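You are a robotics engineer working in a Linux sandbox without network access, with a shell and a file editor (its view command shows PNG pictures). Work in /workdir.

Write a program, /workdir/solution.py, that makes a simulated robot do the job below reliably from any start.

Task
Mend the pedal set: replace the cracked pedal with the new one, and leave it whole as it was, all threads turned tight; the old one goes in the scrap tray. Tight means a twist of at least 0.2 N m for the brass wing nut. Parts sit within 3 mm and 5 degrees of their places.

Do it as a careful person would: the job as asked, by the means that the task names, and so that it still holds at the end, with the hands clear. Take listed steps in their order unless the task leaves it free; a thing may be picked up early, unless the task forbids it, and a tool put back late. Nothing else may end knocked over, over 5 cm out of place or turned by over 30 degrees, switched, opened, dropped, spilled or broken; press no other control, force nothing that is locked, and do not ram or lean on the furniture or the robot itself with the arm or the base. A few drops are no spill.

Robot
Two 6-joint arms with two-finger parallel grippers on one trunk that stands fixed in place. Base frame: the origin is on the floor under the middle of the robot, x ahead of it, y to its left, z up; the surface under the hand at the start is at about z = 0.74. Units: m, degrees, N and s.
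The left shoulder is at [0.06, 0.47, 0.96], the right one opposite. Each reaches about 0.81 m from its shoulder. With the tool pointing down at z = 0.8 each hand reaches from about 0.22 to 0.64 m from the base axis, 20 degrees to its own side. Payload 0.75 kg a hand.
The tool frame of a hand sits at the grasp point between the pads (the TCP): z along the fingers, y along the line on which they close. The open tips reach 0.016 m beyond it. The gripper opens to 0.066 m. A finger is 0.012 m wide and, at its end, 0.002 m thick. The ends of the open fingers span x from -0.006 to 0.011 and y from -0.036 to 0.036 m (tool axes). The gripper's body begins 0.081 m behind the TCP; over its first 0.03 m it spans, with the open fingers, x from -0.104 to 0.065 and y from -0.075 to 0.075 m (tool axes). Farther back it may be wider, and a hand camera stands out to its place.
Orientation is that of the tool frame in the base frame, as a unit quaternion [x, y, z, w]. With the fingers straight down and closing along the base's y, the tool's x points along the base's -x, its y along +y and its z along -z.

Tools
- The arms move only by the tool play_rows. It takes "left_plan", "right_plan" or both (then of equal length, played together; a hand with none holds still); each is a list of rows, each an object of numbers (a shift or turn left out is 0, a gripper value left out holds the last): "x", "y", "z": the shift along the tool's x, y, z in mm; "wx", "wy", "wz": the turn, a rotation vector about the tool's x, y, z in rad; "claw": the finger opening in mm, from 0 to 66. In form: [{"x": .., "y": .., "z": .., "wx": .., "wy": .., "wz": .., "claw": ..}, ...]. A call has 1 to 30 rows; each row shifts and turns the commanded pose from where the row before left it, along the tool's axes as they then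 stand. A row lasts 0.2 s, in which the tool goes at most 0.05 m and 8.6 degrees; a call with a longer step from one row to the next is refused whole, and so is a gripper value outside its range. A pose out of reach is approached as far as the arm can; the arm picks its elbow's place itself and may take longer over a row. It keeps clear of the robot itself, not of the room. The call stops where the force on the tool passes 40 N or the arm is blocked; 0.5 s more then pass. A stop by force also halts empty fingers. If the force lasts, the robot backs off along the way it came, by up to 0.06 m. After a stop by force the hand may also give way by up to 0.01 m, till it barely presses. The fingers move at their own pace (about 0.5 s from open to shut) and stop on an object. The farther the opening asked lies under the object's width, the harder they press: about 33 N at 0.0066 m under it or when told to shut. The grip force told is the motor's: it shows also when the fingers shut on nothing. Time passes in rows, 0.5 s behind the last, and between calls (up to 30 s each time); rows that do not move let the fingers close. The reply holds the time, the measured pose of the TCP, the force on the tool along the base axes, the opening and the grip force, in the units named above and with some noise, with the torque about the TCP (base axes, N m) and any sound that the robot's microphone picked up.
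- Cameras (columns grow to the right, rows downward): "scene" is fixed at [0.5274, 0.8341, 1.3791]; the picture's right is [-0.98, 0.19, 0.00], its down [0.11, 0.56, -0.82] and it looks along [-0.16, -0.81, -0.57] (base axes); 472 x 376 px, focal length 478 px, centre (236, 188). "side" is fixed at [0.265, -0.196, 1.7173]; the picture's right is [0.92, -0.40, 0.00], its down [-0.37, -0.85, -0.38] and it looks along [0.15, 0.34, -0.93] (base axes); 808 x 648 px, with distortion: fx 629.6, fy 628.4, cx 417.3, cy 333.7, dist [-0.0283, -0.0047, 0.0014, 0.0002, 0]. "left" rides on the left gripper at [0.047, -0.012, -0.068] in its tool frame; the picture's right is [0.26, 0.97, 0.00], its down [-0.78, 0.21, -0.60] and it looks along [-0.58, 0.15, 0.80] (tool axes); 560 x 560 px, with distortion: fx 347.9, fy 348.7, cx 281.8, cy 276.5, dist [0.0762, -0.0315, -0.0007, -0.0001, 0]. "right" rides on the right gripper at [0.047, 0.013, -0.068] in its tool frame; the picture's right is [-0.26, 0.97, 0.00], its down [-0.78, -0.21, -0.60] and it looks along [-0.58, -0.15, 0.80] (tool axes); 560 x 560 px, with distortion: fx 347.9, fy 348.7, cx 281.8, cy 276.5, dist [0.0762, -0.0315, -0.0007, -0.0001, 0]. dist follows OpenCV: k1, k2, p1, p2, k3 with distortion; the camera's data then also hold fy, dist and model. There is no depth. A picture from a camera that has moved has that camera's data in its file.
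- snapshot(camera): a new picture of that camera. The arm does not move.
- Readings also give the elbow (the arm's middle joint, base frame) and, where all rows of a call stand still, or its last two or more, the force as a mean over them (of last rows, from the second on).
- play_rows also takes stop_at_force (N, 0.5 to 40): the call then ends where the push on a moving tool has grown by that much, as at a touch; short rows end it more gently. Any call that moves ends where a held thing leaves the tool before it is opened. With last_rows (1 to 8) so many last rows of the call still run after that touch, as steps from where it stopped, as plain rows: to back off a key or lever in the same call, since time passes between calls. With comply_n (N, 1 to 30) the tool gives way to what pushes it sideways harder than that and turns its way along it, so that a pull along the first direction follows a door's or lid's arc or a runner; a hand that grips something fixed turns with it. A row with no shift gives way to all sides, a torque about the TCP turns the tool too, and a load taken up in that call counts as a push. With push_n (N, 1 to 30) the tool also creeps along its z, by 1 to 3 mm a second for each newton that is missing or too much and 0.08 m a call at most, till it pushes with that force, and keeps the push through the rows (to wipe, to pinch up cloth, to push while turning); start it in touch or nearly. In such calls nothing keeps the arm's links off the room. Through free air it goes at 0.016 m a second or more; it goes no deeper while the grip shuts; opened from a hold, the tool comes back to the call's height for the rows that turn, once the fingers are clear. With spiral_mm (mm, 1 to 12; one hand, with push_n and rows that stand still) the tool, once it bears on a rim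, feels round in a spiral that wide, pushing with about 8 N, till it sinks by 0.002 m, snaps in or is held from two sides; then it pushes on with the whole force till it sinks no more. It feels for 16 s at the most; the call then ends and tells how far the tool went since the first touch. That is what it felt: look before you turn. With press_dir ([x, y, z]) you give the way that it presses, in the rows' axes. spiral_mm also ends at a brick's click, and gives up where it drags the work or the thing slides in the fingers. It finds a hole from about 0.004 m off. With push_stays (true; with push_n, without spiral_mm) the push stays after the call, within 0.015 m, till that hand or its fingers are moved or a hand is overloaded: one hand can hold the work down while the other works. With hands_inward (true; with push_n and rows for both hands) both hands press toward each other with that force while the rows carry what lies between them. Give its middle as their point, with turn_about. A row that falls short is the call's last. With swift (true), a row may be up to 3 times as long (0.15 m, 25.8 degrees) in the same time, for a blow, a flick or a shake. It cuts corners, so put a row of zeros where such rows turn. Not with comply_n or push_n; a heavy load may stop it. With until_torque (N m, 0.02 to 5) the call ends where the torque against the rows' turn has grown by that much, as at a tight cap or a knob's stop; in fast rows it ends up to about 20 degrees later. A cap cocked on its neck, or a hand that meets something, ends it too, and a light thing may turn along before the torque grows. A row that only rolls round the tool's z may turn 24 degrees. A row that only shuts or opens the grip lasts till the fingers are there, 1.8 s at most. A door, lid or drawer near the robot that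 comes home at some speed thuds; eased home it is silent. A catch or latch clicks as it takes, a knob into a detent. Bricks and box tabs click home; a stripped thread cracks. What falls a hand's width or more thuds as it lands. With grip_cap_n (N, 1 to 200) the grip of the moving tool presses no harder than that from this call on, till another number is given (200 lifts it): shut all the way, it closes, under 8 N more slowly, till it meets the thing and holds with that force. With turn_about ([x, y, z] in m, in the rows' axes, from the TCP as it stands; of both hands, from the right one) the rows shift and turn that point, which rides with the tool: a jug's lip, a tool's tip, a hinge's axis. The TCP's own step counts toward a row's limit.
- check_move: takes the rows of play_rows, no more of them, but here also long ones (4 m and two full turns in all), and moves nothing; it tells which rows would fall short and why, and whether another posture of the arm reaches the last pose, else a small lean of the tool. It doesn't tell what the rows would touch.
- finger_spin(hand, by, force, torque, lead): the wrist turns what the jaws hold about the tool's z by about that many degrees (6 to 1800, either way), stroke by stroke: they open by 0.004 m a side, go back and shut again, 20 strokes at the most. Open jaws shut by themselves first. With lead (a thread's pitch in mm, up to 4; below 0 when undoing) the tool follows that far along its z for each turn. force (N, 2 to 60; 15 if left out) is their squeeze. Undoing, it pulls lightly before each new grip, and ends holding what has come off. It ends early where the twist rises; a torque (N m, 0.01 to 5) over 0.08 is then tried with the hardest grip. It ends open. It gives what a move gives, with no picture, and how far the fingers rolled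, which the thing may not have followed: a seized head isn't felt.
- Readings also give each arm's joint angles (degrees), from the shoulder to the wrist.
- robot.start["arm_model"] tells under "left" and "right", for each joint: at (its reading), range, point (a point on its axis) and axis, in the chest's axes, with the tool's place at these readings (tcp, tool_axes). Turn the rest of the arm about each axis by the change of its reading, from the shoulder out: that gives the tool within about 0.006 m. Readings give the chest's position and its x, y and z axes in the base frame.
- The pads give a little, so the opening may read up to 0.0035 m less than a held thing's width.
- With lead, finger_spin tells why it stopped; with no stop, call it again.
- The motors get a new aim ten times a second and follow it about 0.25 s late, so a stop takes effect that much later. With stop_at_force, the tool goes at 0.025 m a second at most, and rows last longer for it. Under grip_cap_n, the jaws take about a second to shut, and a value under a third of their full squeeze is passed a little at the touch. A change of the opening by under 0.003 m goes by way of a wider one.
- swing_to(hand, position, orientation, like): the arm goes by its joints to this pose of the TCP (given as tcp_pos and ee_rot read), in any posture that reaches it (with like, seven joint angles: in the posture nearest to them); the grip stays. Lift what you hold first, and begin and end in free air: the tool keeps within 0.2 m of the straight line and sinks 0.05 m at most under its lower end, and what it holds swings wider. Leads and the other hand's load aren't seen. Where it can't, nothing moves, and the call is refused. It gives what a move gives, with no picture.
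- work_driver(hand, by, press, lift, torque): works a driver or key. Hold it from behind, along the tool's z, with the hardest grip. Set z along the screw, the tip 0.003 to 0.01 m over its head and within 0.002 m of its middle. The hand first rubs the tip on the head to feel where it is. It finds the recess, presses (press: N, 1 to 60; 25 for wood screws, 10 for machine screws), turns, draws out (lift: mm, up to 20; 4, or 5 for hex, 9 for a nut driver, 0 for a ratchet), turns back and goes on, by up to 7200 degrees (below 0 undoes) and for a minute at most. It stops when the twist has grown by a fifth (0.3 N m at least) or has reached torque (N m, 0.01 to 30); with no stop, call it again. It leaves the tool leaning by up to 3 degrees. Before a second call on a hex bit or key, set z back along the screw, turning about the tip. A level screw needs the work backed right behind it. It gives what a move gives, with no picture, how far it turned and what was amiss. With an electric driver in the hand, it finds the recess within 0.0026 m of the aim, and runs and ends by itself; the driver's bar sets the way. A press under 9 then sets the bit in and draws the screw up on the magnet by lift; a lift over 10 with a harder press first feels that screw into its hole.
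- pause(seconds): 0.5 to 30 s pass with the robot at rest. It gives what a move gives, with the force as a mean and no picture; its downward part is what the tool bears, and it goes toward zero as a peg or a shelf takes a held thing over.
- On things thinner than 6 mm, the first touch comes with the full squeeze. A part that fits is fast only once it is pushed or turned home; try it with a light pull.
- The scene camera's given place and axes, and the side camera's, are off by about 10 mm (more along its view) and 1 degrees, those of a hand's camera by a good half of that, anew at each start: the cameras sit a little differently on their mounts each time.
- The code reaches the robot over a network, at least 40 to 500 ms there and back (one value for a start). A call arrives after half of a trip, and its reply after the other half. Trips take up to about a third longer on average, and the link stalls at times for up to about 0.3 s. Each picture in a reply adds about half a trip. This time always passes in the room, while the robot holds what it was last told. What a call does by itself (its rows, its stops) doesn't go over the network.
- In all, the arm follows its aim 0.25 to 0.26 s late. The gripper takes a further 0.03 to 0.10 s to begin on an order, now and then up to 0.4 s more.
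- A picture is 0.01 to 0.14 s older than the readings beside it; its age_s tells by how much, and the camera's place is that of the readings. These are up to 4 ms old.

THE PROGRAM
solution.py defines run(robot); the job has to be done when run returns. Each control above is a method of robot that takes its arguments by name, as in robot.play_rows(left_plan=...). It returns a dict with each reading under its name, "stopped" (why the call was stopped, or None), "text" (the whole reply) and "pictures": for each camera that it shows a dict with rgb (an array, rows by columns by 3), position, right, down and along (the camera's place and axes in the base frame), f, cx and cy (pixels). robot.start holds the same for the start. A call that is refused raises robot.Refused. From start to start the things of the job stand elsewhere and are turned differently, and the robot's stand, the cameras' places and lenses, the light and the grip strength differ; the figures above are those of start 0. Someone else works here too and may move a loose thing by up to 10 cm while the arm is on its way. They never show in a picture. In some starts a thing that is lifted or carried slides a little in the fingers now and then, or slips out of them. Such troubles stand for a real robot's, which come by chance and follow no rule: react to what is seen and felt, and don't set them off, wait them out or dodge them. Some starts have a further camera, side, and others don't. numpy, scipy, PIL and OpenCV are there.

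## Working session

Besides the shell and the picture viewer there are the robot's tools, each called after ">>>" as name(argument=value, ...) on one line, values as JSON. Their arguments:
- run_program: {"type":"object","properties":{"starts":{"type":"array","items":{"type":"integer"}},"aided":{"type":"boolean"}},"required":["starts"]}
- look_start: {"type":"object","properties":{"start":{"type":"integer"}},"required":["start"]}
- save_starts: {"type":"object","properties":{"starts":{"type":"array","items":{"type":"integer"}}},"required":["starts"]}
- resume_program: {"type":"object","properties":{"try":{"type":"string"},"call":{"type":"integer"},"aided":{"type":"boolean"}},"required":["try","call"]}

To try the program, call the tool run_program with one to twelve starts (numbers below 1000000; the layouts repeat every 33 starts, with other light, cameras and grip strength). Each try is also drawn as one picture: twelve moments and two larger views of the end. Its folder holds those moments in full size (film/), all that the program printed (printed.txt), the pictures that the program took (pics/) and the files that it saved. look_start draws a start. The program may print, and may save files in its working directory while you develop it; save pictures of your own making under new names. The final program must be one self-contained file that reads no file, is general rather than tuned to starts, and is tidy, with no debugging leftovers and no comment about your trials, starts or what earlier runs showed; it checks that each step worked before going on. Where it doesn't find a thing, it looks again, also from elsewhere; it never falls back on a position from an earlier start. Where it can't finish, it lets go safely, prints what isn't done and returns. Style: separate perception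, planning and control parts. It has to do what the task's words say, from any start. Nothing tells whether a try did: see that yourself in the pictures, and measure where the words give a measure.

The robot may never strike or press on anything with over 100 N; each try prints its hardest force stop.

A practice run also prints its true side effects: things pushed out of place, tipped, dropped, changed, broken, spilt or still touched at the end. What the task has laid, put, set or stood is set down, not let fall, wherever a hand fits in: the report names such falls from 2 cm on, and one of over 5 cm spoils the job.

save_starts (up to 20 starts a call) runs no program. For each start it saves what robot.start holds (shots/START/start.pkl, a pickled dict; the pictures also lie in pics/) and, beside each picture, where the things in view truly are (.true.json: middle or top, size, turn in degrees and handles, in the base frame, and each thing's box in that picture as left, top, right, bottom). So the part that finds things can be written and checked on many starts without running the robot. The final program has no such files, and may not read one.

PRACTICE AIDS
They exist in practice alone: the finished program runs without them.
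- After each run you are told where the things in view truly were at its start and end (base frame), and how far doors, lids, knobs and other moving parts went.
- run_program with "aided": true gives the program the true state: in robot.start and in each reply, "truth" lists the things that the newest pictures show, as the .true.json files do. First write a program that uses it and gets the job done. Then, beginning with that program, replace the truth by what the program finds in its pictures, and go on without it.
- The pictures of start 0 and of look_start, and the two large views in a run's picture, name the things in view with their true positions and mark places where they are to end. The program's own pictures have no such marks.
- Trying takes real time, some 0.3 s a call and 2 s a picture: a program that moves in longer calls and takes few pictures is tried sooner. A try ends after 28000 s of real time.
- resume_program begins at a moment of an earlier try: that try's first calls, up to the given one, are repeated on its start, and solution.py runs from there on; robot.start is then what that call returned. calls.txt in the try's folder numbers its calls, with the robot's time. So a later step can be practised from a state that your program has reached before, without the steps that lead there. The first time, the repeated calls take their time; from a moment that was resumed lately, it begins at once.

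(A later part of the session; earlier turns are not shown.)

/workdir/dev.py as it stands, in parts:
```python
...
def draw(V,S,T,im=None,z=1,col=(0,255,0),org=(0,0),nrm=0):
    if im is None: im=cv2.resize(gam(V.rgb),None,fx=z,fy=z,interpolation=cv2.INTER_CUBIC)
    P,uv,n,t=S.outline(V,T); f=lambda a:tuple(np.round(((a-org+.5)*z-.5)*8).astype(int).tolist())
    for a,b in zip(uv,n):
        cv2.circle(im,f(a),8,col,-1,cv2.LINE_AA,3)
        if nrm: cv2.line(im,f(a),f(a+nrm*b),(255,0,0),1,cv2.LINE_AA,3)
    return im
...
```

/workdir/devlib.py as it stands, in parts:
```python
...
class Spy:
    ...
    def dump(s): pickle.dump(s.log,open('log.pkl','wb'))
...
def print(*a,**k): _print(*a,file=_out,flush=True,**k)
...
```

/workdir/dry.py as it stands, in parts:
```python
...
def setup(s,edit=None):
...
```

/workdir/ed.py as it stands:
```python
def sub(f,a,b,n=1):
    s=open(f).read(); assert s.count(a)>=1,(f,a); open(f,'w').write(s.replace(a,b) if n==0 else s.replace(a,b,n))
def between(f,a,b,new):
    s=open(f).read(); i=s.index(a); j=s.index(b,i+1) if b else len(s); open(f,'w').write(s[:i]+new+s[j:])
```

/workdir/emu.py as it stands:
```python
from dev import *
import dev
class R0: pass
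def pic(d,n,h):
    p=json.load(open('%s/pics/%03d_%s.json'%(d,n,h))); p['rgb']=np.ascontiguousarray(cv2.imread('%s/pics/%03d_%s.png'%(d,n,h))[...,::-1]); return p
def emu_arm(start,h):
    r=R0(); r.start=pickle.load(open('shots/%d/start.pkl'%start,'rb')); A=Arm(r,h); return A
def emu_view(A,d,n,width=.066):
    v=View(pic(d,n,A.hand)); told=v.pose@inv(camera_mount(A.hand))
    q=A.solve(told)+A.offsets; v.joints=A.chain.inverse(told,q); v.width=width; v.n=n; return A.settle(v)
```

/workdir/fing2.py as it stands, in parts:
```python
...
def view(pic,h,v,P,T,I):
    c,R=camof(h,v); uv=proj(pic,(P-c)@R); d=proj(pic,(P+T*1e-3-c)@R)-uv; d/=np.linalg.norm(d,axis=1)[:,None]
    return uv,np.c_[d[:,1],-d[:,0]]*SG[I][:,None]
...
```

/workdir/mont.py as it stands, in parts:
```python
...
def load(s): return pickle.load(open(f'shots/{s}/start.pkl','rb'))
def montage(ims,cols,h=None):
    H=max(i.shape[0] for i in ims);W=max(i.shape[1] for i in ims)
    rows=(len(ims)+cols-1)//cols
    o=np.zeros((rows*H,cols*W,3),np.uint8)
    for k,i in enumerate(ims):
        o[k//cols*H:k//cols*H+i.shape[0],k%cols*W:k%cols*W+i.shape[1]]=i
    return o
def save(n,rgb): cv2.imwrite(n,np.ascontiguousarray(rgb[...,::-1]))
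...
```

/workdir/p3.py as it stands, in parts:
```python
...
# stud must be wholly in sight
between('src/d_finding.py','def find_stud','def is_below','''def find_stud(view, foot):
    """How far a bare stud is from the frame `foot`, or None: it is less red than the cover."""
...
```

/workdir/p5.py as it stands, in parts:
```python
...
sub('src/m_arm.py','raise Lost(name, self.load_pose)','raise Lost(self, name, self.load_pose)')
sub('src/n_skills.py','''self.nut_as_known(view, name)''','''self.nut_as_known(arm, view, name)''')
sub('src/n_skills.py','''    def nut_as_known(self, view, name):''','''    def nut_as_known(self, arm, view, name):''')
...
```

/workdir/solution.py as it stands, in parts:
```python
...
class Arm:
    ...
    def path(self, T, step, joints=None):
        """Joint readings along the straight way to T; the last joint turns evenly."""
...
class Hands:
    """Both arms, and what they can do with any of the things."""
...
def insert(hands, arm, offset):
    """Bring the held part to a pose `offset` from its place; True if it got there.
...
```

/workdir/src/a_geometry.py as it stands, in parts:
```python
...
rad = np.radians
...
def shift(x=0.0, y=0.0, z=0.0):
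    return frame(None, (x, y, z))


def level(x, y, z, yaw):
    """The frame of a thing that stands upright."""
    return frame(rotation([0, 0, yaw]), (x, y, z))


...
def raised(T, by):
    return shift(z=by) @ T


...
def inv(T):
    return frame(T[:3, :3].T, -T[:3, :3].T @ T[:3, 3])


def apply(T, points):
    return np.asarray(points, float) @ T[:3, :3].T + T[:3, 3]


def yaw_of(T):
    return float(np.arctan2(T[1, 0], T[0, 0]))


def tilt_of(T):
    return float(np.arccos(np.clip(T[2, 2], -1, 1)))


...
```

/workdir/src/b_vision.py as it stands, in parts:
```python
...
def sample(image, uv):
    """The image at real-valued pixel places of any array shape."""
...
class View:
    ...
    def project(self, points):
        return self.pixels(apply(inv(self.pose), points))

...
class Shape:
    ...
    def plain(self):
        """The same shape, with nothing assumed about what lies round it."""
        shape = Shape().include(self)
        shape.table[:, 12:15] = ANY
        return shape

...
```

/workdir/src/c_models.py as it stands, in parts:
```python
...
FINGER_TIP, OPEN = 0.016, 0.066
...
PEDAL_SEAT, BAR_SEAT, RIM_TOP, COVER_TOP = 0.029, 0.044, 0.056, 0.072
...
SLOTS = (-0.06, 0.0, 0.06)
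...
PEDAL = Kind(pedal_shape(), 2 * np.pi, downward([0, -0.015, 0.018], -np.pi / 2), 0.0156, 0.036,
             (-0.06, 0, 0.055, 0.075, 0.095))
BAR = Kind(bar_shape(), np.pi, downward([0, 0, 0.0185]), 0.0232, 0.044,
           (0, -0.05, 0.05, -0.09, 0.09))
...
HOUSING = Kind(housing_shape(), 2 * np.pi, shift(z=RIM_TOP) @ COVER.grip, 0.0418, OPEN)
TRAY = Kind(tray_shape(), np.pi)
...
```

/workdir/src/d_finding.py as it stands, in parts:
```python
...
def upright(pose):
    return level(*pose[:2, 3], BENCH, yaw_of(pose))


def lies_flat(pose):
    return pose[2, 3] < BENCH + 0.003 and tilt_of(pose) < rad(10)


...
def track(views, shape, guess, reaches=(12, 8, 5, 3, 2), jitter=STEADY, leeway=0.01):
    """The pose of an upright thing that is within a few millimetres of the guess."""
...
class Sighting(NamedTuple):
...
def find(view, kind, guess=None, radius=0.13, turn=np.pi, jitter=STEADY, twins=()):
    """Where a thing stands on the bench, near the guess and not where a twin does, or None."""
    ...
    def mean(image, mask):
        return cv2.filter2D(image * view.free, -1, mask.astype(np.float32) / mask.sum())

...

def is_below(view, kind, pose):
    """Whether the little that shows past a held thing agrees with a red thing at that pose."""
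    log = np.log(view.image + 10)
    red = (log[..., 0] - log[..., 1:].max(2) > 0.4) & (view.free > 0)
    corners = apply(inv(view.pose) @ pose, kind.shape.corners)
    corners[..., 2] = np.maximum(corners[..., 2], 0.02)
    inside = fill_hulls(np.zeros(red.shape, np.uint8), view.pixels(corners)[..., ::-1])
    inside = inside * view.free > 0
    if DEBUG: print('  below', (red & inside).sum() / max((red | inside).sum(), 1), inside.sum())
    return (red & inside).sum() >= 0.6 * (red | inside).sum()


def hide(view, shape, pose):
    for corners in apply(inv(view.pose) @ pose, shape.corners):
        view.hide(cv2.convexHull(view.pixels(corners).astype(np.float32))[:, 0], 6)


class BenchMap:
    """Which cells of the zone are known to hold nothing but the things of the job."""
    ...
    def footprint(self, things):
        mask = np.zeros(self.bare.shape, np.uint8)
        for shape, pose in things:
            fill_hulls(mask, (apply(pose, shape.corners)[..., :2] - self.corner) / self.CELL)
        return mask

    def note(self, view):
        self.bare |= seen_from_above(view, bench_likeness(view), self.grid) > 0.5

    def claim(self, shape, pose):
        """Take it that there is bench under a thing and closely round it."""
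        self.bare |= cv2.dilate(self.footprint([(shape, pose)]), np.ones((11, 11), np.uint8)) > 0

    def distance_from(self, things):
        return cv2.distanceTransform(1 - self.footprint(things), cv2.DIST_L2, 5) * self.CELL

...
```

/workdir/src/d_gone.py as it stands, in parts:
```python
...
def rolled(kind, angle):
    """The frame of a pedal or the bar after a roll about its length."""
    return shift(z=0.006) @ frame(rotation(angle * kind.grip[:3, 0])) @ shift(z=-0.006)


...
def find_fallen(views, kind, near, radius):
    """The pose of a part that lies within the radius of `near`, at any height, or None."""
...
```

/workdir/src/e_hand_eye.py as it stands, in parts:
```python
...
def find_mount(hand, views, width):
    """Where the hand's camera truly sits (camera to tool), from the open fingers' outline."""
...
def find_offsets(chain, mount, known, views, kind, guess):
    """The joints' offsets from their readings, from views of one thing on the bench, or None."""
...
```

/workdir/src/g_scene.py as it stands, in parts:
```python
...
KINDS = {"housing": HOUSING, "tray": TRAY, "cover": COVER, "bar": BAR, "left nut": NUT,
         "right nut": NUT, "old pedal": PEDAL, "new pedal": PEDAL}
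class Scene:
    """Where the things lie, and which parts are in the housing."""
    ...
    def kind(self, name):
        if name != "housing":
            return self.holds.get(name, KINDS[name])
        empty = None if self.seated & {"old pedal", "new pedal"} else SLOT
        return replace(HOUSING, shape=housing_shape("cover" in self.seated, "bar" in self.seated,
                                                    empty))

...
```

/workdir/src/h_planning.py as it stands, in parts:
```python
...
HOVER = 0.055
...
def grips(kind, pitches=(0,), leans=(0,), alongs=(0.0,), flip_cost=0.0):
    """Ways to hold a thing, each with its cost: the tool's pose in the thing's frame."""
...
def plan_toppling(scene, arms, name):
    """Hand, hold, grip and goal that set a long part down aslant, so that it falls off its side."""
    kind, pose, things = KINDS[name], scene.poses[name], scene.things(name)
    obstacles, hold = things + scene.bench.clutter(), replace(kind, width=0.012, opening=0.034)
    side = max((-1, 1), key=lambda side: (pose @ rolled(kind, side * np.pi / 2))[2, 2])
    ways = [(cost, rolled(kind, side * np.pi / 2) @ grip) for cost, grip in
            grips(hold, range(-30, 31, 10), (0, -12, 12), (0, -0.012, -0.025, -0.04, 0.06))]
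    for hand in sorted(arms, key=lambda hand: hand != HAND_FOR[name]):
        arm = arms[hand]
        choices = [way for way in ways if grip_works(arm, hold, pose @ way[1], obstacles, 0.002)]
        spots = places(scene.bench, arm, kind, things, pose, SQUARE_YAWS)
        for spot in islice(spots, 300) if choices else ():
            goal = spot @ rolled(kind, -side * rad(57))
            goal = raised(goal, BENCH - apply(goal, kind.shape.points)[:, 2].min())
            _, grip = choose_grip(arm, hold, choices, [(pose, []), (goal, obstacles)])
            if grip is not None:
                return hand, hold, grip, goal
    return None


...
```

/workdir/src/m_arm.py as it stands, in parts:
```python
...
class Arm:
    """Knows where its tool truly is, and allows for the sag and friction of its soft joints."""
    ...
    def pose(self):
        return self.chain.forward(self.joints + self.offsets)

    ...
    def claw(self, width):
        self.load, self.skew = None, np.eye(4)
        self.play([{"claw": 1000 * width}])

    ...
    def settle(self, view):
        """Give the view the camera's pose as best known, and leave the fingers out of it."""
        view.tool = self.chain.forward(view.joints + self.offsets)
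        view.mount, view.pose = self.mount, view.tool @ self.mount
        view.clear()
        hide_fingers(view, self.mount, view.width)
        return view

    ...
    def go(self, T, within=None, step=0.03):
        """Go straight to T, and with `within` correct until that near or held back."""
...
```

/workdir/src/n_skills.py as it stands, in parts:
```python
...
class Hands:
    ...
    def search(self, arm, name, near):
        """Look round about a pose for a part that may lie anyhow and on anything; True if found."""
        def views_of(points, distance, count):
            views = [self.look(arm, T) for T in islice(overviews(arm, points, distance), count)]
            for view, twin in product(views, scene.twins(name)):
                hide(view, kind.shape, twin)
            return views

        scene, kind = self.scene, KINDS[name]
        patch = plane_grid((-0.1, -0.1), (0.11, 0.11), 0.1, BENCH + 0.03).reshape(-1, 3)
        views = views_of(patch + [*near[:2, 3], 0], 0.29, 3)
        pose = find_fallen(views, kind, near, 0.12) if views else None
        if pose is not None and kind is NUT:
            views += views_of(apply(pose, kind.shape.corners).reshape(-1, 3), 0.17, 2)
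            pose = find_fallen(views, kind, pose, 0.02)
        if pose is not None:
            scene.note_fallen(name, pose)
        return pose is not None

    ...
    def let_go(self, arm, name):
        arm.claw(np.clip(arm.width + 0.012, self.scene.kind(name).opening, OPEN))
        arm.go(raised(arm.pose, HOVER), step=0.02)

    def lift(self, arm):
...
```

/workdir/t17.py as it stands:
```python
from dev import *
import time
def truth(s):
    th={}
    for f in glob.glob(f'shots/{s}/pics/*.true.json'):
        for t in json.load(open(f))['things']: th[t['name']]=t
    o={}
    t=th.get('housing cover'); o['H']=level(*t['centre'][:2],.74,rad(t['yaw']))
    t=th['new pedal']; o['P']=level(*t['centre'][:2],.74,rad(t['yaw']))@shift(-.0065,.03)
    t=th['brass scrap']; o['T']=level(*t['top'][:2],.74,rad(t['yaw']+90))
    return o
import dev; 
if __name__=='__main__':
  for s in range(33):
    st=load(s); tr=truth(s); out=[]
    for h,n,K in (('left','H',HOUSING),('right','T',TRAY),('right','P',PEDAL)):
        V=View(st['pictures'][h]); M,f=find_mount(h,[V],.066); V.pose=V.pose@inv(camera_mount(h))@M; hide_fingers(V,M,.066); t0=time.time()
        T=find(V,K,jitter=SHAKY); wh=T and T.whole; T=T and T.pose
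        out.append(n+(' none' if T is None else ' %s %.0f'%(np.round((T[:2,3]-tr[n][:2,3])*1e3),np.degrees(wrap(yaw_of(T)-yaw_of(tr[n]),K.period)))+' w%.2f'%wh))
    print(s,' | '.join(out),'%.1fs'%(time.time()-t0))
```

```bash
cd /workdir && sed -n 1,175p src/d_gone.py; sed -n 360,375p src/h_planning.py
```

```text
# ======================================================================================
# Perception: finding a part that has fallen, and may lie anyhow
# ======================================================================================


def edge_nearness(view, blur):
    """For each of six directions, how near each pixel is to an edge that faces that way."""
    log = np.log(view.image + 10)
    slope = np.stack([cv2.Sobel(log, -1, 1, 0), cv2.Sobel(log, -1, 0, 1)], -1) / 8
    maps = []
    for x, y in circle(1, 12)[:6]:
        across, along = (np.linalg.norm(slope @ way, axis=2) for way in ([x, y], [-y, x]))
        edge = (across > 0.065) & (along < 0.5 * across) & (view.free > 0)
        distance = cv2.distanceTransform((~edge).astype(np.uint8), cv2.DIST_L2, 3)
        maps.append(1 / (1 + (distance / blur) ** 2))
    return np.where(view.free > 0, maps - 0.7 * np.mean(maps, 0), 0.1).astype(np.float32)


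def edge_scores(view, nearness, shape, pose, shifts):
    """How well the shape's outline lies on edges, for the pose moved by each of the shifts."""
    to_camera = inv(view.pose)
    points, _, normal, _ = shape.outline(view, to_camera @ pose, everywhere=True)
    pick = slice(None, None, len(points) // 40 + 1)
    ways = np.round(np.arctan2(normal[pick, 1], normal[pick, 0]) / rad(30)).astype(int) % 6
    moved = apply(to_camera @ pose, points[pick]) + (shifts @ to_camera[:3, :3].T)[:, None]
    uv = np.clip(view.pixels(moved.astype(np.float32)), 0, len(view.free) - 1).astype(int)
    return nearness[ways, uv[..., 1], uv[..., 0]].sum(1) / max(len(ways), 1)


def brassiest(views, spots, count):
    """Those of the spots at which all the views show yellow, or a glint."""
    def brass(view):
        log = np.log(view.image + 10)
        yellow, glint = 4 * log @ [-1, 2, -1], 4 * log[..., 1] - 21
        like = np.maximum(yellow, glint).clip(0, 1) * (log[..., 1] > 4)
        like = np.where(view.free > 0, cv2.GaussianBlur(like, (0, 0), 6), 0.1)
        return sample(like.astype(np.float32), view.project(spots)).clip(0.02, 0.4)

    return spots[np.argsort(-np.prod([brass(view) for view in views], 0))[:count]]


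def rolled(kind, angle):
    """The frame of a pedal or the bar after a roll about its length."""
    return shift(z=0.006) @ frame(rotation(angle * kind.grip[:3, 0])) @ shift(z=-0.006)


def attitudes(kind, yaw):
    """Ways in which a part may be turned after a fall."""
    if kind is NUT:
        return [level(0, 0, 0, turn) @ frame(rotation([roll, 0, 0])) @ level(0, 0, 0, spin)
                for turn in rad(np.arange(0, 360, 15))
                for roll, spin in rad([(0, 0), (180, 0), (92, 14), (92, -14)])]
    random = np.random.default_rng(0)
    turns = random.normal(0, rad([8, 8, 14]), (600, 3)) * random.uniform(0, 2, (600, 3))
    rolls = [0] * 300 + [-80, 80] * 150 * (kind is not COVER)
    return [level(0, 0, 0, yaw + turn[2]) @ frame(rotation([*turn[:2], 0])) @ rolled(kind, roll)
            for turn, roll in zip(turns, rad(rolls))]


def track_freely(views, shape, guess, leeway=0.01, reaches=(16, 12, 8, 5, 3, 2)):
    """The pose of a thing at any slant that is within a few millimetres of the guess."""
    fit = refine(views, shape, lambda x, view: inv(view.pose) @ guess @ twist(x), np.zeros(6),
                 [leeway] * 3 + [leeway * 20] * 3, reaches)
    return guess @ twist(fit.x), fit


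def varied(poses, kind, alike):
    """Those of the poses that lie in line with fewer than `alike` earlier ones."""
    taken = []
    for pose in poses:
        offs = (np.cross((inv(other) @ pose)[:3, 3], kind.grip[:3, 0]) for other in taken)
        if sum(norm(off) < kind.width for off in offs) < alike:
            taken.append(pose)
            yield pose


def rough_poses(views, kind, near, radius):
    """Poses within the radius of `near` that put a part's outline close to edges, best first."""
    shape, step = kind.shape.plain(), 0.004 if kind is NUT else 0.011
    corners = shape.corners.reshape(-1, 3)
    middle = (corners.min(0) + corners.max(0)) / 2
    centre = np.r_[apply(near, middle)[:2], BENCH]
    shifts = np.concatenate([plane_grid([-radius] * 2, [radius] * 2, step, z).reshape(-1, 3)
                             for z in np.arange(0.006, HANDLE_TOP + 0.015, step)])
    if kind is NUT:
        shifts = brassiest(views, centre + shifts, 2000) - centre
    maps, found = [edge_nearness(view, 800 * step) for view in views], []
    for turn in attitudes(kind, yaw_of(near)):
        pose = shift(*centre) @ turn @ shift(*-middle)
        above = shifts[shifts[:, 2] + apply(pose, corners)[:, 2].min() > BENCH - step]
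        scores = sum(edge_scores(*pair, shape, pose, above) for pair in zip(views, maps))
        aside = np.cross(above, turn[:3, :3] @ kind.grip[:3, 0])
        for _ in range(4 if len(above) else 0):
            best = scores.argmax()
            found.append((scores[best], shift(*above[best]) @ pose))
            scores[np.linalg.norm(aside - aside[best], axis=1) < 3 * step] = -np.inf
    return [pose for _, pose in sorted(found, key=lambda item: -item[0])]


def find_fallen(views, kind, near, radius):
    """The pose of a part that lies within the radius of `near`, at any height, or None."""
    def best_first(poses):
        fits = (track_freely(views, shape, pose) for pose in poses)
        return sorted(((pose, fit) for pose, fit in fits
                       if apply(pose, shape.corners)[..., 2].min() > BENCH - 0.015),
                      key=lambda found: -found[1].share ** 2 * found[1].count)

    shape, rough = kind.shape.plain(), rough_poses(views, kind, near, radius)
    flat = [seen.pose for view in views if (seen := find(view, kind, upright(near), radius))]
    found = best_first([near, *flat, *rough[:30], *islice(varied(rough[30:], kind, 3), 45)])
    if kind is not NUT:
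        found = best_first(pose @ shift(*(x * kind.grip[:3, 0])) for x in 0.01 * np.arange(-5, 6)
                           for pose in islice(varied((pose for pose, _ in found), kind, 1), 3))
    if not found:
        return None
    pose, fit = found[0]
    if DEBUG: print('  fallen', pose[:3, 3] * 1e3, '%.0f %.0f' % tuple(np.degrees([yaw_of(pose), tilt_of(pose)])), '%.2f %d' % (fit.share, fit.count), np.array(fit.shares))
    for guess in flat if kind is not NUT else ():
        lying, other = track(views, shape, guess)
        if norm((lying - pose)[:2, 3]) < 0.012 and other.share > max(0.8 * fit.share, 0.55):
            if DEBUG: print('  flat %.2f' % other.share)
            return lying
    return pose if fit.share > 0.62 and fit.count > 70 else None

        for grip_cost, grip in islice(usable, 12):
            for cost, route in goals:
                if (all(grip_works(arm, kind, T @ grip, things) for T in route[::-3])
                        and abs(arm.solve(route[-1] @ grip) - arm.solve(pose @ grip))[5] < 2):
                    plans.append((cost + 0.004 * grip_cost, hand, grip, route))
                    break
    return min(plans, key=lambda plan: plan[0])[1:] if plans else None
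```

```bash
cd /workdir && ls shots | tr '\n' ' ' | cut -c1-200; cat > t65.py <<'EOF'
from emu import *
import sys,time
def emu_arm2(h):
    r=R0(); r.start=pickle.load(open('shots/11/start.pkl','rb')); return Arm(r,h)
d='runs/046_start77'; A=emu_arm2('right')
V=[emu_view(A,d,n) for n in (29,31,33,36,39,41)]
A.mount,f=find_mount('right',V,.066)
r=find_offsets(A.chain,A.mount,np.zeros(6),[A.settle(v) for v in V],TRAY,level(.427,-.302,.74,rad(-90))); A.offsets=r[0]; print(np.degrees(A.offsets),r[1][:3,3])
dev.DEBUG=3
P=level(.381,-.160,.74,rad(-104))@shift(-.0065,.03)
V=[emu_view(A,d,n) for n in (93,95,99)]
H=find(emu_view(A,d,90),HOUSING,level(.44,.079,.74,rad(-61)),.13,rad(80)).pose
for v in V:
    for x in SLOTS: hide(v,PEDAL.shape,H@shift(x,0,PEDAL_SEAT))
near=level(.384,-.145,.84,rad(-95))@shift(-.0065,.03)
t0=time.time(); T=find_fallen(V,PEDAL,near,.12); print(T[:3,3],np.degrees([yaw_of(T),tilt_of(T)]),lies_flat(T),time.time()-t0)
for v in V:
    s=find(v,PEDAL,upright(near),.12); print(s and (s.pose[:3,3],np.degrees(yaw_of(s.pose)),track(V,PEDAL.shape.plain(),s.pose)[1].share))
save('v/m.png',montage([draw(v,PEDAL.shape,inv(v.pose)@T) for v in V],3))
EOF
python3 t65.py 2>&1 | tail -42 | cut -c1-170
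```

```text
0 1 10 11 12 13 14 15 16 17 18 19 2 20 21 22 23 24 25 26 27 28 29 3 30 31 32 4 5 6 68 7 8 9 
Traceback (most recent call last):
  File "/workdir/t65.py", line 8, in <module>
    r=find_offsets(A.chain,A.mount,np.zeros(6),[A.settle(v) for v in V],TRAY,level(.427,-.302,.74,rad(-90))); A.offsets=r[0]; print(np.degrees(A.offsets),r[1][:3,3])
                                                                                                                        ~^^^
TypeError: 'NoneType' object is not subscriptable
```

```bash
cd /workdir && cat > t66.py <<'EOF'
from emu import *
import sys,time
r=R0(); r.start=pickle.load(open('shots/15/start.pkl','rb')); A=Arm(r,'left')
d='runs/046_start81'
V=[emu_view(A,d,n) for n in (7,9,11,14,16,18)]
A.mount,f=find_mount('left',V,.066)
r=find_offsets(A.chain,A.mount,np.zeros(6),[A.settle(v) for v in V],HOUSING,level(.481,.089,.74,rad(-111))); A.offsets=r[0]; print(np.degrees(A.offsets),r[1][:3,3])
dev.DEBUG=1
for n in (590,628,636,638,641,657,689,720,745,764,787,804):
    T=emu_view(A,d,n).tool; print(n,T[:3,3]*1e3,'yaw %.0f'%np.degrees(yaw_of(T)),'x,y rise',np.degrees(np.arcsin(T[2,:2])))
VT=[]
for ns,near in (((619,621,624),level(.32,.34,.74,0)),((648,650,653),level(.378,.35,.74,0)),((678,680,683),level(.42,.392,.74,0)),((824,828,831),level(.378,.35,.74,0))):
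    V=[emu_view(A,d,n) for n in ns]; t0=time.time(); T=find_fallen(V,BAR,near,.12); print(ns,T is not None and (T[:3,3],np.degrees([yaw_of(T),tilt_of(T)])),time.time()-t0)
EOF
python3 t66.py 2>&1 | tail -32 | cut -c1-170
```

```text
[-0.    -0.151  0.091  0.69   0.307  1.519] [0.478 0.087 0.74 ]
590 [365.029 353.22  812.337] yaw 179 x,y rise [0.259 0.092]
628 [292.663 350.444 820.366] yaw 179 x,y rise [0.601 8.801]
636 [297.63  347.777 765.957] yaw 179 x,y rise [-0.509 11.871]
638 [295.802 348.893 864.389] yaw 179 x,y rise [ 0.06  12.287]
641 [373.302 346.199 799.271] yaw -0 x,y rise [  0.136 -20.952]
657 [410.716 393.356 821.571] yaw 177 x,y rise [-1.188  6.565]
689 [429.033 388.164 813.05 ] yaw 178 x,y rise [-0.097  0.849]
720 [439.432 388.903 820.556] yaw 178 x,y rise [-0.174  0.986]
745 [438.745 384.357 817.915] yaw 178 x,y rise [-0.185 13.743]
764 [442.339 383.344 816.621] yaw -2 x,y rise [ -0.351 -14.183]
787 [452.481 379.656 817.07 ] yaw -2 x,y rise [ -0.903 -12.227]
804 [462.676 383.712 820.906] yaw -2 x,y rise [ -0.314 -12.979]
  fallen [295.789 357.202 750.184] -1 87 0.94 357 [0.968 0.869 1.   ]
(619, 621, 624) (array([0.296, 0.357, 0.75 ]), array([-1.06 , 86.908])) 39.94542360305786
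  fallen [409.181 384.617 753.469] -2 84 0.85 317 [0.903 0.797 0.861]
(648, 650, 653) (array([0.409, 0.385, 0.753]), array([-2.253, 83.988])) 33.5469605922699
  fallen [408.885 383.351 747.774] -2 89 0.86 361 [0.797 0.895 0.892]
(678, 680, 683) (array([0.409, 0.383, 0.748]), array([-1.714, 88.69 ])) 34.54517579078674
  fallen [423.073 380.612 748.257] -2 74 0.91 359 [0.905 0.926 0.911]
(824, 828, 831) (array([0.423, 0.381, 0.748]), array([-1.815, 74.113])) 38.69454312324524
```

>>> save_starts(starts=[77,81])

```text
shots/77: start.pkl, pics/000_scene.true.json, pics/000_right.true.json, pics/000_left.true.json, pics/000_side.true.json
shots/81: start.pkl, pics/000_scene.true.json, pics/000_right.true.json, pics/000_left.true.json, pics/000_side.true.json
```

```bash
cd /workdir && python3 - <<'EOF'
from ed import *
sub('t65.py','shots/11/','shots/77/')
sub('t65.py','(29,31,33,36,39,41)','(147,149,151,154,156,158)')
sub('t65.py','TRAY,level(.427,-.302,.74,rad(-90)))','HOUSING,level(.347,.024,.74,rad(-89)))')
EOF
timeout 250 python3 t65.py 2>&1 | tail -42 | cut -c1-170
```

```text
[ 0.     0.146 -0.102 -2.073 -1.482 -1.355] [0.357 0.019 0.74 ]
   cand 0.90 whole 0.90 share 0.94 n 136 [450.393  74.043] -62
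   cand 0.45 whole 0.94 share 0.17 n 28 [429.549  60.379] -25
   cand 0.44 whole 0.91 share 0.18 n 27 [431.296  75.209] -89
   cand 0.30 whole 0.97 share 0.13 n 22 [408.476  62.265] -134
   cand 0.80 whole 0.83 share 0.66 n 85 [ 415.124 -165.047] -105
   cand 0.57 whole 0.98 share 0.34 n 46 [ 373.988 -157.106] 75
   cand 0.53 whole 1.00 share 0.29 n 41 [ 455.35  -175.979] -105
   cand 0.57 whole 1.00 share 0.38 n 54 [ 425.903 -167.918] 75
   cand 0.83 whole 0.99 share 0.62 n 85 [ 419.223 -166.902] -105
   cand 0.51 whole 1.00 share 0.39 n 56 [ 386.344 -158.922] 76
   cand 0.57 whole 1.00 share 0.32 n 45 [ 448.818 -172.959] -105
   cand 0.46 whole 0.91 share 0.35 n 42 [ 341.516 -147.548] 76
   cand 0.84 whole 1.00 share 0.58 n 83 [ 418.549 -165.222] -105
   cand 0.56 whole 1.00 share 0.34 n 48 [ 376.978 -155.745] 75
   cand 0.59 whole 0.83 share 0.48 n 60 [ 426.571 -168.14 ] 75
   cand 0.58 whole 0.96 share 0.36 n 50 [ 453.542 -174.463] -105
  fallen [ 465.626 -266.836  747.971] 102 108 0.78 269 [0.724 0.734 0.862]
[ 0.466 -0.267  0.748] [101.953 107.649] False 32.51905703544617
   cand 0.80 whole 0.83 share 0.66 n 85 [ 415.124 -165.047] -105
   cand 0.57 whole 0.98 share 0.34 n 46 [ 373.988 -157.106] 75
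   cand 0.53 whole 1.00 share 0.29 n 41 [ 455.35  -175.979] -105
   cand 0.57 whole 1.00 share 0.38 n 54 [ 425.903 -167.918] 75
(array([ 0.415, -0.165,  0.74 ]), np.float64(-104.82200616965656), 0.6131386861313869)
   cand 0.83 whole 0.99 share 0.62 n 85 [ 419.223 -166.902] -105
   cand 0.51 whole 1.00 share 0.39 n 56 [ 386.344 -158.922] 76
   cand 0.57 whole 1.00 share 0.32 n 45 [ 448.818 -172.959] -105
   cand 0.46 whole 0.91 share 0.35 n 42 [ 341.516 -147.548] 76
(array([ 0.419, -0.167,  0.74 ]), np.float64(-105.02316048990234), 0.6009732360097324)
   cand 0.84 whole 1.00 share 0.58 n 83 [ 418.549 -165.222] -105
   cand 0.56 whole 1.00 share 0.34 n 48 [ 376.978 -155.745] 75
   cand 0.59 whole 0.83 share 0.48 n 60 [ 426.571 -168.14 ] 75
   cand 0.58 whole 0.96 share 0.36 n 50 [ 453.542 -174.463] -105
(array([ 0.419, -0.165,  0.74 ]), np.float64(-104.98435587526872), 0.5985401459854015)
```

```bash
cd /workdir && python3 - <<'EOF'
from ed import *
sub('src/d_finding.py','''def is_below(view, kind, pose):
    """Whether the little that shows past a held thing agrees with a red thing at that pose."""
    log = np.log(view.image + 10)
    red = (log[..., 0] - log[..., 1:].max(2) > 0.4) & (view.free > 0)
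    corners = apply(inv(view.pose) @ pose, kind.shape.corners)
''','''def red_pixels(view):
    log = np.log(view.image + 10)
    return (log[..., 0] - log[..., 1:].max(2) > 0.4) & (view.free > 0)


def is_below(view, kind, pose):
    """Whether the little that shows past a held thing agrees with a red thing at that pose."""
    red, corners = red_pixels(view), apply(inv(view.pose) @ pose, kind.shape.corners)
''')
sub('src/d_finding.py','''    def distance_from(self, things):''','''    def never_bare(self, shape, pose):
        """What share of the ground under a thing has never been seen bare."""
        under = self.footprint([(shape, pose)]) > 0
        return (under & ~self.bare).sum() / max(under.sum(), 1)

    def distance_from(self, things):''')
sub('src/d_gone.py','''def find_fallen(views, kind, near, radius):
    """The pose of a part that lies within the radius of `near`, at any height, or None."""
    def best_first(poses):''','''def find_fallen(views, kind, near, radius, bench):
    """The pose of a part that lies within the radius of `near`, at any height, or None.

    Any straight edge looks much like the bar or a pedal on its side. So for these a pose counts
    less where something else has always stood, or where the views show red, which they are not.
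    """
    def trust(pose):
        if kind not in (PEDAL, BAR):
            return 1.0
        spine = apply(pose, np.outer(np.linspace(-0.06, 0.06, 13), kind.grip[:3, 0]) + [0, 0, 0.006])
        red = np.mean([sample(mask, view.project(spine)) for view, mask in zip(views, reds)])
        return 1 - 0.8 * max(red, bench.never_bare(shape, pose))

    def best_first(poses):''')
sub('src/d_gone.py','key=lambda found: -found[1].share ** 2 * found[1].count)','key=lambda found: -found[1].share ** 2 * found[1].count * trust(found[0]))')
sub('src/d_gone.py','''    flat = [seen.pose for view in views if''','''    reds = [red_pixels(view).astype(np.float32) for view in views]
    flat = [seen.pose for view in views if''')
sub('src/d_gone.py',"'%.2f %d' % (fit.share, fit.count), np.array(fit.shares))","'%.2f %d trust %.2f' % (fit.share, fit.count, trust(pose)), np.array(fit.shares))")
sub('src/d_gone.py','''    return pose if fit.share > 0.62 and fit.count > 70 else None''','''    return pose if fit.share > 0.62 and fit.count > 70 and trust(pose) > 0.45 else None''')
sub('src/n_skills.py','find_fallen(views, kind, near, 0.12) if views','find_fallen(views, kind, near, 0.12, scene.bench) if views')
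sub('src/n_skills.py','find_fallen(views, kind, pose, 0.02)','find_fallen(views, kind, pose, 0.02, scene.bench)')
sub('src/h_planning.py','grips(hold, range(-30, 31, 10), (0, -12, 12), (0, -0.012, -0.025, -0.04, 0.06))]','grips(hold, range(-30, 31, 10), alongs=(0, -0.012, -0.025, -0.04, 0.06))]')
sub('src/h_planning.py','rolled(kind, -side * rad(57))','rolled(kind, -side * rad(51))')
sub('src/n_skills.py','''        arm.claw(np.clip(arm.width + 0.012, self.scene.kind(name).opening, OPEN))
        arm.go(raised(arm.pose, HOVER), step=0.02)
''','''        """Open and rise; a hand that leans sideways first draws its lower finger out."""
        arm.claw(np.clip(arm.width + 0.012, self.scene.kind(name).opening, OPEN))
        if abs(arm.pose[2, 1]) > np.sin(rad(30)):
            arm.go(arm.pose @ shift(z=-0.035), step=0.008)
        arm.go(raised(arm.pose, HOVER), step=0.02)
''')
sub('t65.py','find_fallen(V,PEDAL,near,.12)','find_fallen(V,PEDAL,near,.12,B)')
sub('t65.py','near=level(','dev.DEBUG=1; B=BenchMap(.2); B.bare[:]=True\nnear=level(')
EOF
cat t55.py; cat > t66.py <<'EOF'
from emu import *
import sys,time
from multiprocessing import Pool
r=R0(); r.start=pickle.load(open('shots/81/start.pkl','rb')); A=Arm(r,'left')
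d='runs/046_start81'
V=[emu_view(A,d,n) for n in (7,9,11,14,16,18)]
A.mount,f=find_mount('left',V,.066)
r=find_offsets(A.chain,A.mount,np.zeros(6),[A.settle(v) for v in V],HOUSING,level(.481,.089,.74,rad(-111))); A.offsets=r[0]
dev.DEBUG=1
B=BenchMap(.2)
for n in (4,7,9,11,14,16,18,49,141,145,147,585,587,601,603,605,607,611,613,615,619,621,624): B.note(emu_view(A,d,n))
S=Scene(); H=level(.349,.023,.74,rad(-91)); B.claim(HOUSING.shape,H); B.claim(HOUSING.shape,r[1]); B.claim(TRAY.shape,level(.427,-.302,.74,rad(-90))); B.claim(BAR.shape,level(.365,.35,.74,0))
pickle.dump(B.bare,open('bare81.pkl','wb'))
def one(a):
    ns,near=a; V=[emu_view(A,d,n) for n in ns]; t0=time.time(); T=find_fallen(V,BAR,near,.12,B); print(ns,T is not None and (T[:3,3],np.degrees([yaw_of(T),tilt_of(T)])),time.time()-t0,flush=True)
with Pool(4) as p: p.map(one,(((619,621,624),level(.32,.34,.74,0)),((648,650,653),level(.378,.35,.74,0)),((678,680,683),level(.378,.35,.74,0)),((824,828,831),level(.378,.35,.74,0))))
EOF
nproc; (timeout 200 python3 t65.py > o65.txt 2>&1 &) ; timeout 200 python3 t66.py 2>&1 | tail -12 | cut -c1-170; sleep 3; tail -8 o65.txt | cut -c1-170
```

```text
from dev import *
import dev,time,sys
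dev.DEBUG=1
C=[('042_start57',613,[86,87,88]),('038_start27',679,[61,62,63]),('036_start23',453,[54,55,56]),('037_start27',478,[7,8,9]),('037_start27',565,[33,34,35]),('037_start27',680,[50,51,52]),('037_start27',730,[62,63,64]),
('037_start27',805,[85,86,87]),('038_start27',480,[8,9,10]),('038_start27',540,[24,25,26]),('038_start27',602,[38,39,40]),('039_start41',420,[55,56,57]),('039_start41',57,[22,23,24]),('042_start57',182,[39,40,41]),('042_start59',345,[52,53,54])]
k=int(sys.argv[1]); ims=[]
for r,n,idx in C[k::2]:
    J=state('runs/%s/state_drop%d.pkl'%(r,n)); S=J.scene; arm,name,last=J.lost; S.forget(name); kind=KINDS[name]
    V=views('%d:%s'%(int(r[:3]),r.split('start')[1]),idx)
    for v in V:
        v.front=S.bench.front
        for t in S.twins(name): hide(v,kind.shape,t)
    t=time.time(); print(r,n,name,end=''); P=find_fallen(V,kind,last,.12); print('      %.0f s'%(time.time()-t),P is not None and 'low %.3f'%apply(P,kind.shape.points)[:,2].min(),flush=True)
    if P is not None: ims.append(cv2.resize(draw(V[0],kind.shape.plain(),inv(V[0].pose)@P),None,fx=.66,fy=.66,interpolation=cv2.INTER_AREA))
save('v/m%d.png'%k,montage(ims,4))
2
  fallen [295.8   357.159 750.137] -1 86 0.94 356 trust 1.00 [0.96  0.869 1.   ]
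(619, 621, 624) (array([0.296, 0.357, 0.75 ]), array([-1.071, 86.49 ])) 81.03295350074768
  fallen [374.471 361.413 749.438] -1 95 0.86 319 trust 1.00 [0.581 1.    0.98 ]
(678, 680, 683) (array([0.374, 0.361, 0.749]), array([-0.876, 94.893])) 81.76645016670227
  fallen [375.713 361.726 752.386] -1 97 0.77 311 trust 1.00 [1.    0.57  0.685]
(648, 650, 653) (array([0.376, 0.362, 0.752]), array([-0.95 , 96.744])) 82.21354103088379
  fallen [377.038 351.361 749.043] -3 73 0.77 311 trust 1.00 [0.548 1.    0.736]
(824, 828, 831) (array([0.377, 0.351, 0.749]), array([-3.337, 73.416])) 82.41539359092712
   cand 0.44 whole 0.91 share 0.18 n 27 [431.296  75.209] -89
   cand 0.30 whole 0.97 share 0.13 n 22 [408.476  62.265] -134
  fallen [ 419.851 -166.826  732.776] -105 1 0.71 295 trust 1.00 [0.677 0.691 0.762]
  flat 0.61
[ 0.418 -0.166  0.74 ] [-104.938    0.   ] True 78.92473483085632
(array([ 0.415, -0.165,  0.74 ]), np.float64(-104.82200616965656), 0.6131386861313869)
(array([ 0.419, -0.167,  0.74 ]), np.float64(-105.02316048990234), 0.6009732360097324)
(array([ 0.419, -0.165,  0.74 ]), np.float64(-104.98435587526872), 0.5985401459854015)
```

```bash
cd /workdir && sed -i 's/P=find_fallen(V,kind,last,.12)/P=find_fallen(V,kind,last,.12,S.bench)/; s/^for r,n,idx in C\[k::2\]:/for r,n,idx in C[k::2]:/; s/S.forget(name); kind=KINDS\[name\]/S.forget(name); kind=KINDS[name]\n    if kind not in (BAR,PEDAL): continue/' t55.py && cat > t67.py <<'EOF'
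from dry import *
import dry
J=setup(15); S=J.scene; B=S.bench=BenchMap(.2); B.bare=pickle.load(open('bare81.pkl','rb'))
S.seated={'new pedal'}; S.poses={'housing':level(.351,.025,.74,rad(-91)),'tray':level(.427,-.302,.74,rad(-90)),'cover':level(.399,.24,.74,rad(179)),'left nut':level(.519,.343,.74,0),'right nut':level(.363,-.213,.74,0)}
for n,T in S.poses.items(): B.claim(KINDS[n].shape,T)
for x,y,roll in ((.296,.357,90),(.296,.357,-90),(.376,.35,90)):
    T=level(x,y,.746,0)@rolled(BAR,rad(roll)); S.poses['bar']=T; B.claim(BAR.shape,T); t0=time.time()
    p=plan_toppling(S,J.hands.arms,'bar'); print(x,roll,'%.0fs'%(time.time()-t0),p and (p[0],p[3][:3,3],np.degrees([yaw_of(p[3]),tilt_of(p[3]),np.arcsin((p[3]@p[2])[2,1]),np.arcsin((p[3]@p[2])[2,0])])),flush=True)
EOF
(timeout 280 python3 t55.py 0 > o550.txt 2>&1; timeout 200 python3 t55.py 1 > o551.txt 2>&1) & timeout 200 python3 t67.py 2>&1 | tail; cat o550.txt | cut -c1-200
```

```text
0.296 90 1s ('left', array([0.578, 0.22 , 0.749]), array([-90.   ,  51.   ,  39.   ,   7.756]))
0.296 -90 0s ('left', array([0.578, 0.252, 0.749]), array([90., 51., 39., -0.]))
0.376 90 1s ('left', array([0.594, 0.308, 0.749]), array([-90.   ,  51.   ,  39.   ,   7.756]))
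```

```bash
cd /workdir && python3 final.py; awk 'length>100' solution.py; for i in $(seq 50); do pgrep -f t55.py >/dev/null || break; sleep 4; done; cat o550.txt o551.txt | cut -c1-200
```

```text
unused ['_', 'run']
2821 lines; >100: 1 max 101
        spine = apply(pose, np.outer(np.linspace(-0.06, 0.06, 13), kind.grip[:3, 0]) + [0, 0, 0.006])
042_start57 613 old pedal  fallen [395.381 -84.566 794.531] -87 1 0.89 355 trust 1.00 [0.901 0.926 0.852]
      28 s low 0.793
036_start23 453 bar  fallen [371.972  23.3   783.797] -91 4 0.94 350 trust 1.00 [0.978 0.878 0.989]
      40 s low 0.782
037_start27 565 new pedal  fallen [ 273.935 -179.99   740.622] 111 1 0.72 246 trust 1.00 [0.574 0.787 0.785]
  flat 0.69
      35 s low 0.740
038_start27 480 new pedal  fallen [379.909 -19.682 797.206] -91 1 0.74 275 trust 1.00 [0.704 0.805 0.702]
      34 s low 0.796
039_start41 57 new pedal  fallen [566.735 -54.406 736.109] -95 7 0.82 305 trust 1.00 [0.783 0.843 0.845]
  flat 0.76
      37 s low 0.740
038_start27 679 new pedal  fallen [361.287 -38.386 795.583] 90 90 0.91 256 trust 1.00 [0.948 0.944 0.849]
      32 s low 0.774
```

```bash
cd /workdir && python3 - <<'EOF'
from ed import *
sub('src/d_gone.py','''        spine = apply(pose, np.outer(np.linspace(-0.06, 0.06, 13), kind.grip[:3, 0]) + [0, 0, 0.006])
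''','''        along = np.outer(np.linspace(-0.06, 0.06, 13), kind.grip[:3, 0])
        spine = apply(pose, along + [0, 0, 0.006])
''')
EOF
python3 final.py && cp -r src src_bak11 && cp solution.py final_v4.py && diff final_v3.py solution.py | grep '^[<>]' | cut -c1-120; python3 - <<'EOF'
import sys,time; sys.path.insert(0,'/workdir')
import solution as s, numpy as np, pickle, json, cv2
class R: pass
r=R(); r.start=pickle.load(open('shots/77/start.pkl','rb')); H=s.Hands(r); v=H.arms['left'].lens
print(s.is_below(v,s.TRAY,s.level(.427,-.302,.74,0)), H.scene.bench.never_bare(s.BAR.shape,s.level(.4,0,.74,0)), H.scene.bench.never_bare(s.BAR.shape,s.level(1.4,0,.74,0)))
EOF
```

```text
unused ['_', 'run']
2822 lines; >100: 0 max 100
> def red_pixels(view):
>     log = np.log(view.image + 10)
>     return (log[..., 0] - log[..., 1:].max(2) > 0.4) & (view.free > 0)
> 
> 
<     log = np.log(view.image + 10)
<     red = (log[..., 0] - log[..., 1:].max(2) > 0.4) & (view.free > 0)
<     corners = apply(inv(view.pose) @ pose, kind.shape.corners)
>     red, corners = red_pixels(view), apply(inv(view.pose) @ pose, kind.shape.corners)
>     def never_bare(self, shape, pose):
>         """What share of the ground under a thing has never been seen bare."""
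>         under = self.footprint([(shape, pose)]) > 0
>         return (under & ~self.bare).sum() / max(under.sum(), 1)
> 
< def find_fallen(views, kind, near, radius):
<     """The pose of a part that lies within the radius of `near`, at any height, or None."""
> def find_fallen(views, kind, near, radius, bench):
>     """The pose of a part that lies within the radius of `near`, at any height, or None.
> 
>     Any straight edge looks much like the bar or a pedal on its side. So for these a pose counts
>     less where something else has always stood, or where the views show red, which they are not.
>     """
>     def trust(pose):
>         if kind not in (PEDAL, BAR):
>             return 1.0
>         along = np.outer(np.linspace(-0.06, 0.06, 13), kind.grip[:3, 0])
>         spine = apply(pose, along + [0, 0, 0.006])
>         red = np.mean([sample(mask, view.project(spine)) for view, mask in zip(views, reds)])
>         return 1 - 0.8 * max(red, bench.never_bare(shape, pose))
> 
<                       key=lambda found: -found[1].share ** 2 * found[1].count)
>                       key=lambda found: -found[1].share ** 2 * found[1].count * trust(found[0]))
>     reds = [red_pixels(view).astype(np.float32) for view in views]
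<     return pose if fit.share > 0.62 and fit.count > 70 else None
>     return pose if fit.share > 0.62 and fit.count > 70 and trust(pose) > 0.45 else None
<             grips(hold, range(-30, 31, 10), (0, -12, 12), (0, -0.012, -0.025, -0.04, 0.06))]
>             grips(hold, range(-30, 31, 10), alongs=(0, -0.012, -0.025, -0.04, 0.06))]
<             goal = spot @ rolled(kind, -side * rad(57))
>             goal = spot @ rolled(kind, -side * rad(51))
<         pose = find_fallen(views, kind, near, 0.12) if views else None
>         pose = find_fallen(views, kind, near, 0.12, scene.bench) if views else None
<             pose = find_fallen(views, kind, pose, 0.02)
>             pose = find_fallen(views, kind, pose, 0.02, scene.bench)
>         """Open and rise; a hand that leans sideways first draws its lower finger out."""
>         if abs(arm.pose[2, 1]) > np.sin(rad(30)):
>             arm.go(arm.pose @ shift(z=-0.035), step=0.008)
False 1.0 0.0
```

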